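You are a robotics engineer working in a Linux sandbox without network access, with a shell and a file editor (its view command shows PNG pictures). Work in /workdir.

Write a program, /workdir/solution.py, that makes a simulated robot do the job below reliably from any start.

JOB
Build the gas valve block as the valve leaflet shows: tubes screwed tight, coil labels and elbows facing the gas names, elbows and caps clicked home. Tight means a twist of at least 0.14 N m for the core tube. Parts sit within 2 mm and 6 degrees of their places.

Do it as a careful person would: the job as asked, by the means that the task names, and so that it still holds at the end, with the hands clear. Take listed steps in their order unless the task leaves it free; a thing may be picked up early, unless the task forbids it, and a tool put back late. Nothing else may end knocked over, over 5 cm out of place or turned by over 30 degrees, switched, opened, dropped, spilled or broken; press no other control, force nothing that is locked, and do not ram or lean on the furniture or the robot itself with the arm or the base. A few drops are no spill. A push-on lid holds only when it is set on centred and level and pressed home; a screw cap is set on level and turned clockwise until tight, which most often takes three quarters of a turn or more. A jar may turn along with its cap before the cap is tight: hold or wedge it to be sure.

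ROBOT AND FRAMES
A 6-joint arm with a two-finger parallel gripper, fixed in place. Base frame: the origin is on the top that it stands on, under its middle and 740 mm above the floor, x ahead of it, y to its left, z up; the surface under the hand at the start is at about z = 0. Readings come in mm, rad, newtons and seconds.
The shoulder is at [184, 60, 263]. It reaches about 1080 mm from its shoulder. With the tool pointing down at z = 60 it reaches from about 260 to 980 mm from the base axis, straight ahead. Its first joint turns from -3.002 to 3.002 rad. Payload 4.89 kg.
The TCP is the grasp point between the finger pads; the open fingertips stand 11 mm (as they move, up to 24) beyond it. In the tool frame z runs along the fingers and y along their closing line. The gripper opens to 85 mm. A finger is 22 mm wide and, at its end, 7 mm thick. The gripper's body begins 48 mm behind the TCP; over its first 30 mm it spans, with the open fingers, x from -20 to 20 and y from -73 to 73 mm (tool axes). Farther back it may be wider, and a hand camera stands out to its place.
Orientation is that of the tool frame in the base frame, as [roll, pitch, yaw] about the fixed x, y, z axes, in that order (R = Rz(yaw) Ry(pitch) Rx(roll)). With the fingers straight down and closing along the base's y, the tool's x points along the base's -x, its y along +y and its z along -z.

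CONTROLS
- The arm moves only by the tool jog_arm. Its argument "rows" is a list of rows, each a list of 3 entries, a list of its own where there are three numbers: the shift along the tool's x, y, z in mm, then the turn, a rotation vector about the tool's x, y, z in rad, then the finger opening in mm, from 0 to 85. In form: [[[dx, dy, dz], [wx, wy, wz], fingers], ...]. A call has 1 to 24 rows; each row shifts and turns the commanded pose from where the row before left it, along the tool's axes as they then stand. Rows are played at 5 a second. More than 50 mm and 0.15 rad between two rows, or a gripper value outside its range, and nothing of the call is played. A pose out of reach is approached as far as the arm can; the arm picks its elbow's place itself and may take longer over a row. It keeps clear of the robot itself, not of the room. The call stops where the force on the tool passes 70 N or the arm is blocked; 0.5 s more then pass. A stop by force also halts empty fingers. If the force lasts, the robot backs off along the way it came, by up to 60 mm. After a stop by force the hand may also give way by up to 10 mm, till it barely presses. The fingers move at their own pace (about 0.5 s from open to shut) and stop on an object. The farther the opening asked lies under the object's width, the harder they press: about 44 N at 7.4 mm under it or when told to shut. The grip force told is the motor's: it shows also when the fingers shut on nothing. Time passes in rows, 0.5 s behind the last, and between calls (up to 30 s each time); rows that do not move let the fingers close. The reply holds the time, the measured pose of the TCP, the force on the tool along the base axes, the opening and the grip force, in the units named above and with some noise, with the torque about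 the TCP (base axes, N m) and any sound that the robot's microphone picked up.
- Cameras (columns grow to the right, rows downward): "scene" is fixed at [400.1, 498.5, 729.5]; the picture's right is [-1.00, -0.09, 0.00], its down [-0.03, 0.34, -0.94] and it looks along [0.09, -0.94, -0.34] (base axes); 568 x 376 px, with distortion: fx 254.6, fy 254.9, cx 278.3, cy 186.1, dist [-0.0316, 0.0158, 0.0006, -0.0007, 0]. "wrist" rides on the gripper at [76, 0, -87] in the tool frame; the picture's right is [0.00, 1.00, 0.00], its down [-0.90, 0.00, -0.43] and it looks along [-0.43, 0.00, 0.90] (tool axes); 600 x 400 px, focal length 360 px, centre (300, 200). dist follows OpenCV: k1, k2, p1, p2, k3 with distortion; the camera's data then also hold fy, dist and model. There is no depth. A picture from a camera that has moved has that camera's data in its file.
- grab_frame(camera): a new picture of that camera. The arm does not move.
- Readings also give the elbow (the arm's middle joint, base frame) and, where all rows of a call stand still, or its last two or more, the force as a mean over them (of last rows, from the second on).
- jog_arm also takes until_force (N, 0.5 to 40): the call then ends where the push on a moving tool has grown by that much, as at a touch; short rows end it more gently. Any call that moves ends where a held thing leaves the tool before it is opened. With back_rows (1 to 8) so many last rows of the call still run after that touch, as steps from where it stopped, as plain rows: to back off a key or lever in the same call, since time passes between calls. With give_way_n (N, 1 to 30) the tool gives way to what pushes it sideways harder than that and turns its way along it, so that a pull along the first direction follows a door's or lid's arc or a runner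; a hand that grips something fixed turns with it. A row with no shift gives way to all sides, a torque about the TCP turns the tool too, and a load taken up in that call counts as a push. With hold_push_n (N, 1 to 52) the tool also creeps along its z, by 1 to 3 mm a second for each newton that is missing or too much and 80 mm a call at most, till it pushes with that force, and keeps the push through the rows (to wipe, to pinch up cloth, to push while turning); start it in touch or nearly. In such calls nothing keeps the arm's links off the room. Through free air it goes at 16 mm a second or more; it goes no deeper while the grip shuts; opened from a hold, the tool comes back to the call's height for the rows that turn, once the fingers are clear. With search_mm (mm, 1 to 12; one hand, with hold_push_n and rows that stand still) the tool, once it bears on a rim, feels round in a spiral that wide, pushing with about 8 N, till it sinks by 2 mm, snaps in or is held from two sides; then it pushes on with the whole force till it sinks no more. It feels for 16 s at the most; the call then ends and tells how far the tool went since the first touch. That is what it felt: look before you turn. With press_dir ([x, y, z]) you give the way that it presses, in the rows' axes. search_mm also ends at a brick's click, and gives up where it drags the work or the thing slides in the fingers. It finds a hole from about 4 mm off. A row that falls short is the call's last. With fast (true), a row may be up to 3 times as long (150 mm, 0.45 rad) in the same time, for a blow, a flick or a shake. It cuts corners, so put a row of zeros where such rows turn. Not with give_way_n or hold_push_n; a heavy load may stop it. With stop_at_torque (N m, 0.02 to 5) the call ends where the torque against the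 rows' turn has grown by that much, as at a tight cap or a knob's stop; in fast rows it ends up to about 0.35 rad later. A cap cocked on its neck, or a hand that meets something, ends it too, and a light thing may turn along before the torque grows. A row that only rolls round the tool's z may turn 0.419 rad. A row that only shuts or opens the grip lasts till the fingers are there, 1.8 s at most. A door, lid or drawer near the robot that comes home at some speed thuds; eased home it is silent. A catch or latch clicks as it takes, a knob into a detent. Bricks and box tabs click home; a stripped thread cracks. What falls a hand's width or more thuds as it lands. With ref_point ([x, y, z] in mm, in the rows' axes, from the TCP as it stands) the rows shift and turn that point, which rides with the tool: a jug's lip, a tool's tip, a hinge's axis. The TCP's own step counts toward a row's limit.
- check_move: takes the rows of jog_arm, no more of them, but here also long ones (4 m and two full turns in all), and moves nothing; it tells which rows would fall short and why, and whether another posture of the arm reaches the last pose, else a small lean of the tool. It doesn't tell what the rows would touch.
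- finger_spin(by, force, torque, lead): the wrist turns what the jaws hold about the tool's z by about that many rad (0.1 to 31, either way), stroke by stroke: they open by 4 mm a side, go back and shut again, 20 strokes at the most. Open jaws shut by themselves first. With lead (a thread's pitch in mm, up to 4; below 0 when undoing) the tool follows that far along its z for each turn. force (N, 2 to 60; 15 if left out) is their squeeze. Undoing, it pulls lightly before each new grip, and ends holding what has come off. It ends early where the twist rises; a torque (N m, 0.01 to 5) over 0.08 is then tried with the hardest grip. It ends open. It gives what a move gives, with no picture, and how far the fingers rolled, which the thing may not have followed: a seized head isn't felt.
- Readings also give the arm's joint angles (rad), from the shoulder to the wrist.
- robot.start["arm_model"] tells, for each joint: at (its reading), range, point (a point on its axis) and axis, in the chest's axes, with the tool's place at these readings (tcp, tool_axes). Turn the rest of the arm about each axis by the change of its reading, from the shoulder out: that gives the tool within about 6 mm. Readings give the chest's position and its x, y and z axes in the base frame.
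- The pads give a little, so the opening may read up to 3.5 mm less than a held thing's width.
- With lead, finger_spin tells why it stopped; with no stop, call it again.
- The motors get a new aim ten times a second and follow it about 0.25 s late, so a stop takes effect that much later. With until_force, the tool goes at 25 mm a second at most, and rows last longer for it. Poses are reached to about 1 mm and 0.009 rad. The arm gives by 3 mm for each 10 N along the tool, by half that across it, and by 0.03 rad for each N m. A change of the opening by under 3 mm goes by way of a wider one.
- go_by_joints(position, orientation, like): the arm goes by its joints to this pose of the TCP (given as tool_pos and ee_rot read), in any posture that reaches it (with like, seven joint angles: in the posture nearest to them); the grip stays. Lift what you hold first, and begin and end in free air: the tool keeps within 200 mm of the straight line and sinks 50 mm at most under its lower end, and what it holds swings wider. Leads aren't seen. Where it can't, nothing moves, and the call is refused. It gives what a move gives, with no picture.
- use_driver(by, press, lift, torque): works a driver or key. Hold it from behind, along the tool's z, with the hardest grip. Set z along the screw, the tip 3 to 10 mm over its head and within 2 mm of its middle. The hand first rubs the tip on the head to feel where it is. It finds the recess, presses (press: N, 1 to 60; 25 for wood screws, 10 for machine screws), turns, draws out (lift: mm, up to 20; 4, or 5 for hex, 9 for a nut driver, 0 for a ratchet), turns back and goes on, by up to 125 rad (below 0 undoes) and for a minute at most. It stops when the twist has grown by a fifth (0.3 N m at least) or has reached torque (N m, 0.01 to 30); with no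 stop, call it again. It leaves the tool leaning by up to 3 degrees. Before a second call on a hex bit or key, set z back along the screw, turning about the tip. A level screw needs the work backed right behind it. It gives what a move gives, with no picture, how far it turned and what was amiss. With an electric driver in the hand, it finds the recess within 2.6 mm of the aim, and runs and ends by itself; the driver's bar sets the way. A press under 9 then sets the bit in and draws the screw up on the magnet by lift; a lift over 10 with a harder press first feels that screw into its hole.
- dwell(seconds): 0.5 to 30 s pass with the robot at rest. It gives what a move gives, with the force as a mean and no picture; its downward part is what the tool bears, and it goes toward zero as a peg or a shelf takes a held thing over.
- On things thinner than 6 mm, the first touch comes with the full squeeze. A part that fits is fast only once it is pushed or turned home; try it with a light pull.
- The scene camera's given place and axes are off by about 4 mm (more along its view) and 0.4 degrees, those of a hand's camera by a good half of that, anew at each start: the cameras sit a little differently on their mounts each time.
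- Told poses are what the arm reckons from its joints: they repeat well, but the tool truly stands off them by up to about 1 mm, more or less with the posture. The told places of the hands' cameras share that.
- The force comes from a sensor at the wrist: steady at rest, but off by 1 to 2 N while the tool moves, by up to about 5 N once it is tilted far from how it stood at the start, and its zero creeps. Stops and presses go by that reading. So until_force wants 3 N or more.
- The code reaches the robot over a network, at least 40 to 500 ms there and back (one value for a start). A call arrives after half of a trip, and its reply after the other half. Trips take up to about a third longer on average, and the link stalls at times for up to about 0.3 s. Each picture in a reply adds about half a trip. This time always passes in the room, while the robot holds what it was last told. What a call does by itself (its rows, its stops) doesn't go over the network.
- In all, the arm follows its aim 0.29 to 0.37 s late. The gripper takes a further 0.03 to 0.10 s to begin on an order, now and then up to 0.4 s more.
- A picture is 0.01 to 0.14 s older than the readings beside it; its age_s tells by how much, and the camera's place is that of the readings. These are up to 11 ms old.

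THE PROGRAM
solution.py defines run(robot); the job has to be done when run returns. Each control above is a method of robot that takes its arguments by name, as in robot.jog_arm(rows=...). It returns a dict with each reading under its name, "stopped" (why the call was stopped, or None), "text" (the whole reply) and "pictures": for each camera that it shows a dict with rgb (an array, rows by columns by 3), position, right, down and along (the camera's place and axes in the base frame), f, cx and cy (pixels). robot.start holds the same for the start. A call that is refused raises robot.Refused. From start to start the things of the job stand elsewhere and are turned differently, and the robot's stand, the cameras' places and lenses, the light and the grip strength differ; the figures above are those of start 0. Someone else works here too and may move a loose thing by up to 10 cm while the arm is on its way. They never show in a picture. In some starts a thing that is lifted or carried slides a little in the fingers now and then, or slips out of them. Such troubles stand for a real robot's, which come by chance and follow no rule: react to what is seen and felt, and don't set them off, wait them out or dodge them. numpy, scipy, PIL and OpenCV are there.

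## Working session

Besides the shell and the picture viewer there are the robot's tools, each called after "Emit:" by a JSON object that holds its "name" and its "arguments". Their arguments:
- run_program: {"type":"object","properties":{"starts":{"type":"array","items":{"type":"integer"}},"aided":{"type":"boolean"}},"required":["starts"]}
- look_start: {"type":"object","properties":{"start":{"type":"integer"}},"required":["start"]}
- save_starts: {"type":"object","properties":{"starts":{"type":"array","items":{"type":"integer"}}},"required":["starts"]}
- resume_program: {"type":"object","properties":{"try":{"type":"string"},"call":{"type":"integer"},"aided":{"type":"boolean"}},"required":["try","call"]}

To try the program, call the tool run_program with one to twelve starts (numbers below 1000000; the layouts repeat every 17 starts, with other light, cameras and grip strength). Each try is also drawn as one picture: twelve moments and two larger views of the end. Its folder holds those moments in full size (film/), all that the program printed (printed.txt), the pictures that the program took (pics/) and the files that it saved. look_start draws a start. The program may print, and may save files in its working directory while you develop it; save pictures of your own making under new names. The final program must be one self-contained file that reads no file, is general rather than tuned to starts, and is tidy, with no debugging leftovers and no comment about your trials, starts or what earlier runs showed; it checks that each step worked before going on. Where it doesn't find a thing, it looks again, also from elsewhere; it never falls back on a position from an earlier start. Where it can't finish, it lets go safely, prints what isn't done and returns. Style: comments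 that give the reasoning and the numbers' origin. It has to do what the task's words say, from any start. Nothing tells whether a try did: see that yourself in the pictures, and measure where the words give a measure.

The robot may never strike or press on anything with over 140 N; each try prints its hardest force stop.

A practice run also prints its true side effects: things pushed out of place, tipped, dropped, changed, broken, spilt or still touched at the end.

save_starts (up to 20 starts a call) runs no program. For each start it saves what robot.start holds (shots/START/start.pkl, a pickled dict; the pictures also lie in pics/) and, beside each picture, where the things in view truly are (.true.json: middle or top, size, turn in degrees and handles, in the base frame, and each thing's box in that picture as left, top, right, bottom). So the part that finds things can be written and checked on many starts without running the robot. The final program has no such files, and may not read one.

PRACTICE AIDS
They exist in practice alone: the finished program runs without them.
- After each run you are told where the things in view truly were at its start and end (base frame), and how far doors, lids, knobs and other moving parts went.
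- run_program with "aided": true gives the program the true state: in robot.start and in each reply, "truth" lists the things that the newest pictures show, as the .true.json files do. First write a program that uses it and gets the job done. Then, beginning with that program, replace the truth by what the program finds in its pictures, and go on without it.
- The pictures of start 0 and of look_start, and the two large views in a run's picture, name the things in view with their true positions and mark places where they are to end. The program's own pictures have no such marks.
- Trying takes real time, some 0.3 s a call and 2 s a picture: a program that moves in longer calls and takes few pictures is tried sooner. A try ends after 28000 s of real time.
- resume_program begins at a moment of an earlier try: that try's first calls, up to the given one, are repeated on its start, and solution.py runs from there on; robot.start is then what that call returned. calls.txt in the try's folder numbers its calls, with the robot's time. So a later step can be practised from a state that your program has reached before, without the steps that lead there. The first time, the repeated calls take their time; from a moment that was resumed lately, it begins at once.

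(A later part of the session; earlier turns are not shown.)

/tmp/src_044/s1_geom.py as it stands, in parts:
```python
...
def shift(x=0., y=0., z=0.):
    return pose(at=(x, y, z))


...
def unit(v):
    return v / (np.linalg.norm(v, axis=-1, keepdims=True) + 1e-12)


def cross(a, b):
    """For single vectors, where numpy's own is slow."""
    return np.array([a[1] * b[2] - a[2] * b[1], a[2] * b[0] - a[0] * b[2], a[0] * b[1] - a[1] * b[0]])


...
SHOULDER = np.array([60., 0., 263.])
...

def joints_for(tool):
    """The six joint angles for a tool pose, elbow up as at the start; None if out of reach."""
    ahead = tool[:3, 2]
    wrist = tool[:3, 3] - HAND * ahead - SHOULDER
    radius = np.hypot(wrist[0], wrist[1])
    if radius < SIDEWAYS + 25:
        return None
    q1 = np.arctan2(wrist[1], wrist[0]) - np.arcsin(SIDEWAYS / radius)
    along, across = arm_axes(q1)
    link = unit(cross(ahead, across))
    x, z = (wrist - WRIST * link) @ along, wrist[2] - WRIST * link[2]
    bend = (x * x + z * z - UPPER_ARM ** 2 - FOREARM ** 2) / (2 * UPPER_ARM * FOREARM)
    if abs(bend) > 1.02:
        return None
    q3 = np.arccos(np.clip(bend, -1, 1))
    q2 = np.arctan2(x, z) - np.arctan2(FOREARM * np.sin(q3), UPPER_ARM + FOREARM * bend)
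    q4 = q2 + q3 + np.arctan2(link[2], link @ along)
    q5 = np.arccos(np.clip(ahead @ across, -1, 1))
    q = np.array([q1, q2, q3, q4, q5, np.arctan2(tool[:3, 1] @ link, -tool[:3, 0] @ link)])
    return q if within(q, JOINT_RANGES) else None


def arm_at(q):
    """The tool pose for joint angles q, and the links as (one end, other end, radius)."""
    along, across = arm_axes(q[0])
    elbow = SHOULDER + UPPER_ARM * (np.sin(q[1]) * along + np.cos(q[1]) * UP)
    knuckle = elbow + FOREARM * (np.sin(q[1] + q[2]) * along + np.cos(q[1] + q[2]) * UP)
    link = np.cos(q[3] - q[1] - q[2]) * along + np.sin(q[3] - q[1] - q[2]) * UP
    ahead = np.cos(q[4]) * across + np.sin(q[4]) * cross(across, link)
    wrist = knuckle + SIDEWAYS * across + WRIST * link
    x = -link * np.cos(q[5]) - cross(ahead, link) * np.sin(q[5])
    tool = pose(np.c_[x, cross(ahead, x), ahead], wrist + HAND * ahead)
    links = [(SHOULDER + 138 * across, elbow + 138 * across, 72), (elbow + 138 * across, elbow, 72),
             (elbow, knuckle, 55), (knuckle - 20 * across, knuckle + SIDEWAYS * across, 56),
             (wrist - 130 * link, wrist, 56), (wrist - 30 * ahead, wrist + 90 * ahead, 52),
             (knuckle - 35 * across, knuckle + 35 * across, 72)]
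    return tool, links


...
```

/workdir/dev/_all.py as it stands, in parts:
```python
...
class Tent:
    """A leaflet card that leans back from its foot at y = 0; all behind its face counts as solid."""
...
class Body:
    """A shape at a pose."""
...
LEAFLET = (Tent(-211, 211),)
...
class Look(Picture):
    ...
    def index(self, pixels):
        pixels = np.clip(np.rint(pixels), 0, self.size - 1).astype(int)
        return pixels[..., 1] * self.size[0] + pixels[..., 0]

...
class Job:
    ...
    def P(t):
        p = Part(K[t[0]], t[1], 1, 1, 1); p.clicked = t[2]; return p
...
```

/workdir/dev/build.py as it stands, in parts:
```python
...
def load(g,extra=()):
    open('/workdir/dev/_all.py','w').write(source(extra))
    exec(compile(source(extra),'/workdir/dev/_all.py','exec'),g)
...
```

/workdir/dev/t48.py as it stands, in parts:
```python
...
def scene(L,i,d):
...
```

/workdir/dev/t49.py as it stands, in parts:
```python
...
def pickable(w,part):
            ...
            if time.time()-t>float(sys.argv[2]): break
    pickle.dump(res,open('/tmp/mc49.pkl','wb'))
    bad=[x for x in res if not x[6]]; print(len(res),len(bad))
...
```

```bash
cd /workdir/dev; export OMP_NUM_THREADS=1; python - <<'E'
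a=open('t48.py').read().split('def one')[0]
b=open('t49.py').read().split('\n',1)[1].split('def one')[0]
open('mc.py','w').write(a+b)
E
cat > t50.py <<'E'
exec(open('mc.py').read())
SIDE=[1]
src=open('../src/s1_geom.py').read()
a=src[src.index('def joints_for'):src.index("def arm_at")]
a=a.replace('link = unit(cross(ahead, across))','link = SIDE[0]*unit(cross(ahead, across))').replace('q5 = np.arccos','q4 = (q4+1.15)%(2*np.pi)-1.15; q5 = SIDE[0]*np.arccos')
exec(a)
def within(q,r):
    q=q.copy(); q[4]=abs(q[4]); return ((q >= r[0]) & (q <= r[1])).all()
def one(x):
    w,part,seat=scene(*x[:3]); out=[]
    SIDE[0]=-1; out.append(pickable(w,part)); SIDE[0]=1
    for give in (16,30):
        b=copy(w); b.leaflet = Body((Tent(give - 211, 211 - give),), w.leaflet.pose @ shift(y=give)); out.append(pickable(b,part))
    b=copy(w); b.leaflet=Body(LEAFLET,shift(z=-2000)); out.append(pickable(b,part))
    return x,out,np.arctan2(*x[4][1::-1])
bad=[x for x in pickle.load(open('/tmp/mc49.pkl','rb')) if not x[6]]
with Pool(2) as P: res=P.map(one,bad)
print('flip, give16, give30, noleaf', np.sum([r[1] for r in res],0), 'flip and not give16', sum(r[1][0] and not r[1][1] for r in res))
for x,o,az in sorted(res,key=lambda r:r[0][0]): print(x[0],x[3],x[5][:2].round(),'r',round(np.hypot(*(x[4]-SHOULDER)[:2])),np.int8(o))
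E
time timeout 250 python t50.py
```

```text
flip, give16, give30, noleaf [ 4 11 18 33] flip and not give16 3
0 coil [ 352. -170.] r 147 [0 0 0 0]
0 coil [ 332. -168.] r 162 [1 0 0 0]
1 green elbow [-489.  154.] r 1108 [0 0 0 0]
1 green elbow [-406.  193.] r 1046 [0 0 0 0]
1 green elbow [-454.   74.] r 1050 [0 0 0 1]
1 green elbow [-394.   80.] r 995 [0 1 1 1]
1 green elbow [-369.  130.] r 988 [0 0 0 1]
1 plunger [-281.   70.] r 884 [0 0 0 0]
1 green elbow [-362.  131.] r 982 [0 1 1 1]
1 green elbow [-468.  110.] r 1073 [0 0 0 0]
2 coil [139. 235.] r 588 [1 1 1 1]
2 cap [ 420. -110.] r 144 [0 0 0 0]
2 cap [ 407. -159.] r 113 [0 0 0 0]
2 cap [428. -94.] r 155 [0 0 0 0]
3 cap [308. 237.] r 508 [0 1 1 1]
4 blue elbow [-194. -111.] r 754 [0 0 0 0]
5 plunger [-471.  182.] r 1113 [0 0 0 0]
5 plunger [-357.  219.] r 1024 [0 0 1 1]
5 plunger [-460.  149.] r 1090 [0 0 0 0]
5 core tube [-232.  227.] r 920 [0 1 1 1]
5 plunger [-465.  164.] r 1100 [0 0 0 0]
5 green elbow [-175.  116.] r 816 [0 0 0 0]
5 plunger [-395.  221.] r 1060 [0 0 0 0]
6 red elbow [-237. -144.] r 184 [0 0 0 0]
6 plunger [-265. -208.] r 138 [0 0 0 0]
6 red elbow [-167. -161.] r 243 [1 0 0 0]
6 red elbow [-242. -163.] r 171 [0 0 0 0]
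6 plunger [-211. -218.] r 190 [0 0 0 0]
8 green elbow [-438.  169.] r 989 [0 0 0 1]
8 blue elbow [-44. 143.] r 648 [0 1 1 1]
8 green elbow [-431.  207.] r 1001 [0 0 0 1]
10 plunger [-284.  172.] r 925 [0 0 1 1]
10 core tube [-388.  225.] r 1041 [0 0 0 1]
10 plunger [-272.  226.] r 939 [0 1 1 1]
10 plunger [-223.  257.] r 912 [0 0 0 1]
10 core tube [-346.  233.] r 1008 [0 0 1 1]
10 plunger [-220.  282.] r 923 [0 0 0 1]
10 core tube [-362.  238.] r 1024 [0 0 0 1]
10 plunger [-284.  238.] r 955 [0 1 1 1]
11 blue elbow [-278.  191.] r 999 [0 0 0 1]
11 blue elbow [-351.  137.] r 1050 [0 0 0 0]
11 red elbow [-234.  175.] r 952 [0 1 1 1]
11 plunger [-408.  -98.] r 1062 [0 0 0 0]
11 red elbow [-337.  234.] r 1070 [0 0 0 0]
11 blue elbow [-333.  192.] r 1051 [0 0 0 1]
11 plunger [-407. -119.] r 1059 [0 0 0 0]
11 red elbow [-332.  177.] r 1045 [0 0 0 0]
11 blue elbow [-320.  237.] r 1056 [0 0 0 0]
11 blue elbow [-237.  169.] r 953 [0 0 0 1]
11 red elbow [-285.  210.] r 1013 [0 0 0 0]
11 blue elbow [-284.  207.] r 1010 [0 0 0 1]
11 blue elbow [-222.  146.] r 931 [0 0 1 1]
12 plunger [-293.  188.] r 964 [0 1 1 1]
12 plunger [-144.   55.] r 779 [0 0 0 0]
12 plunger [-407.  169.] r 1065 [0 0 0 0]
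12 plunger [-399.  193.] r 1066 [0 0 0 0]
12 plunger [-368.  175.] r 1029 [0 0 1 1]
13 blue elbow [-376.  180.] r 941 [0 0 0 1]
14 red elbow [ 39. 118.] r 636 [0 0 1 1]
15 core tube [-473. -101.] r 1080 [0 0 0 0]
16 red elbow [-274.  299.] r 971 [0 0 0 1]
16 cap [445. 176.] r 458 [0 0 0 0]
16 cap [434. 201.] r 485 [0 0 0 0]
16 cap [439.  74.] r 359 [1 0 0 0]
16 red elbow [-236.  278.] r 928 [0 0 1 1]
16 cap [435. 138.] r 422 [0 0 0 0]
16 coil [158. 105.] r 518 [0 0 0 0]
16 red elbow [-324.  177.] r 947 [0 1 1 1]
16 red elbow [-316.  214.] r 959 [0 0 0 1]
16 cap [457. 167.] r 448 [0 0 0 0]
real	0m23.818s
user	0m44.874s
sys	0m0.232s
```

```bash
cd /workdir; cmp solution.py /tmp/solution_044.py && cmp solution.py runs/045_start258/solution.py && echo "unchanged since the last 16 tries"; grep -nE "open\(|pickle|truth|TODO" solution.py; python -m py_compile solution.py && echo compiles; for d in runs/044_* runs/045_*; do echo "$d: $(tr '\n' '|' < $d/printed.txt)"; done
```

```text
unchanged since the last 16 tries
compiles
runs/044_start243: red elbow, red station: it is not fast yet, so it is pressed home|The valve block is built.|
runs/044_start244: The valve block is built.|
runs/044_start245: The valve block is built.|
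runs/044_start246: The valve block is built.|
runs/044_start247: The valve block is built.|
runs/044_start248: The valve block is built.|
runs/044_start249: red elbow, red station: the part does not stand where it was put|The valve block is built.|
runs/044_start250: The valve block is built.|
runs/045_start251: green elbow, green station: the part is not between the fingers|The valve block is built.|
runs/045_start252: The valve block is built.|
runs/045_start253: coil, red station: the part is not where it was|The valve block is built.|
runs/045_start254: cap, blue station: the part is not between the fingers|cap, blue station: no such part is in reach|cap, blue station: no such part is in reach|cap, blue station: no such part is in reach|Stopped: the cap of the blue station could not be fitted.|Not done: cap (blue)|
runs/045_start255: green elbow, green station: the part is not between the fingers|The valve block is built.|
runs/045_start256: green elbow, green station: the part does not stand where it was put|coil, green station: the part is not where it was|The valve block is built.|
runs/045_start257: The valve block is built.|
runs/045_start258: green elbow, green station: it is not fast yet, so it is pressed home|The valve block is built.|
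```

View /workdir/runs/045_start258/film.png

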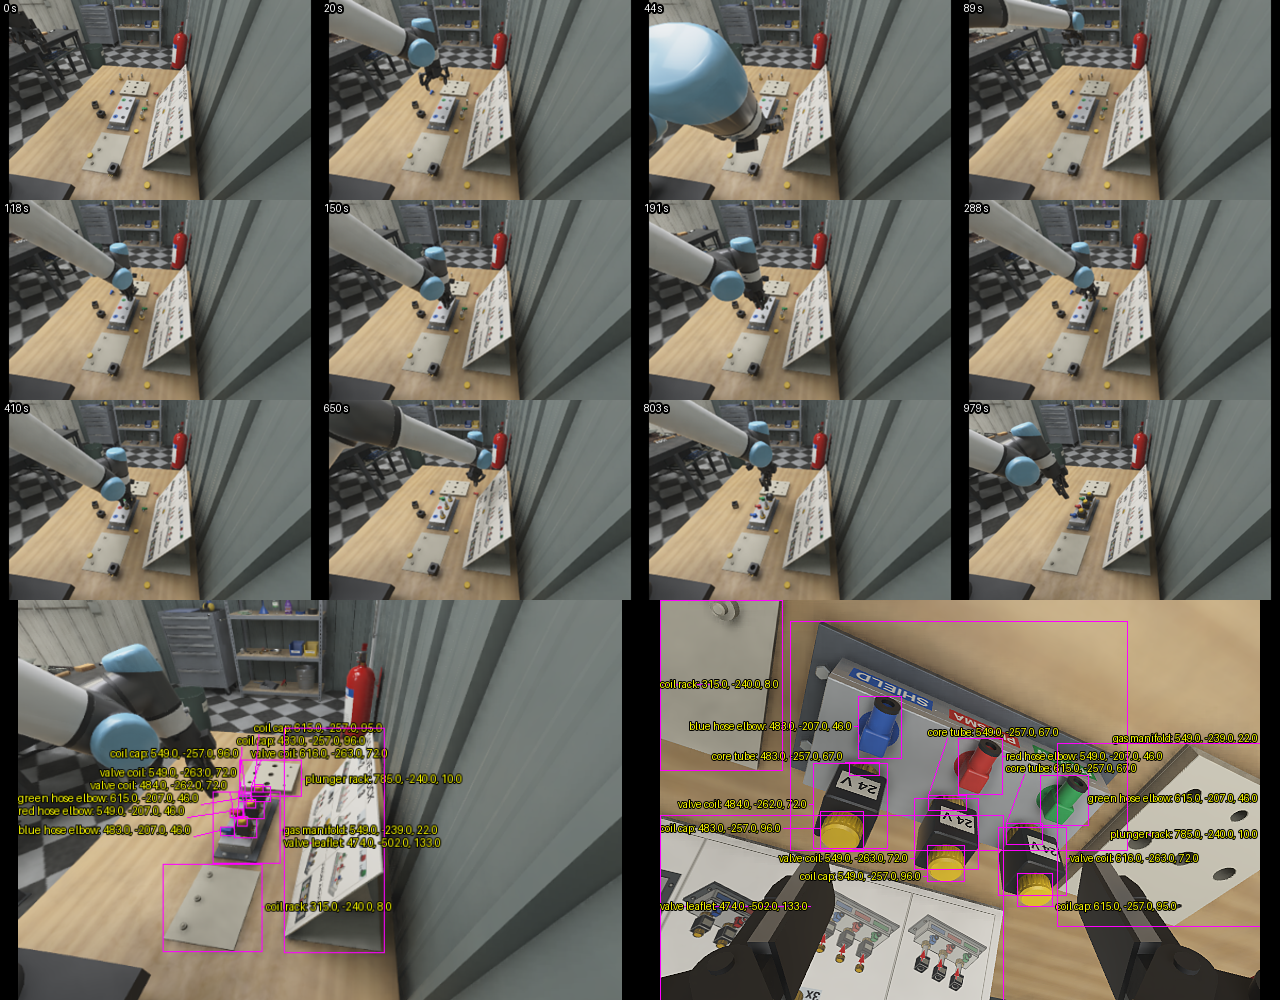

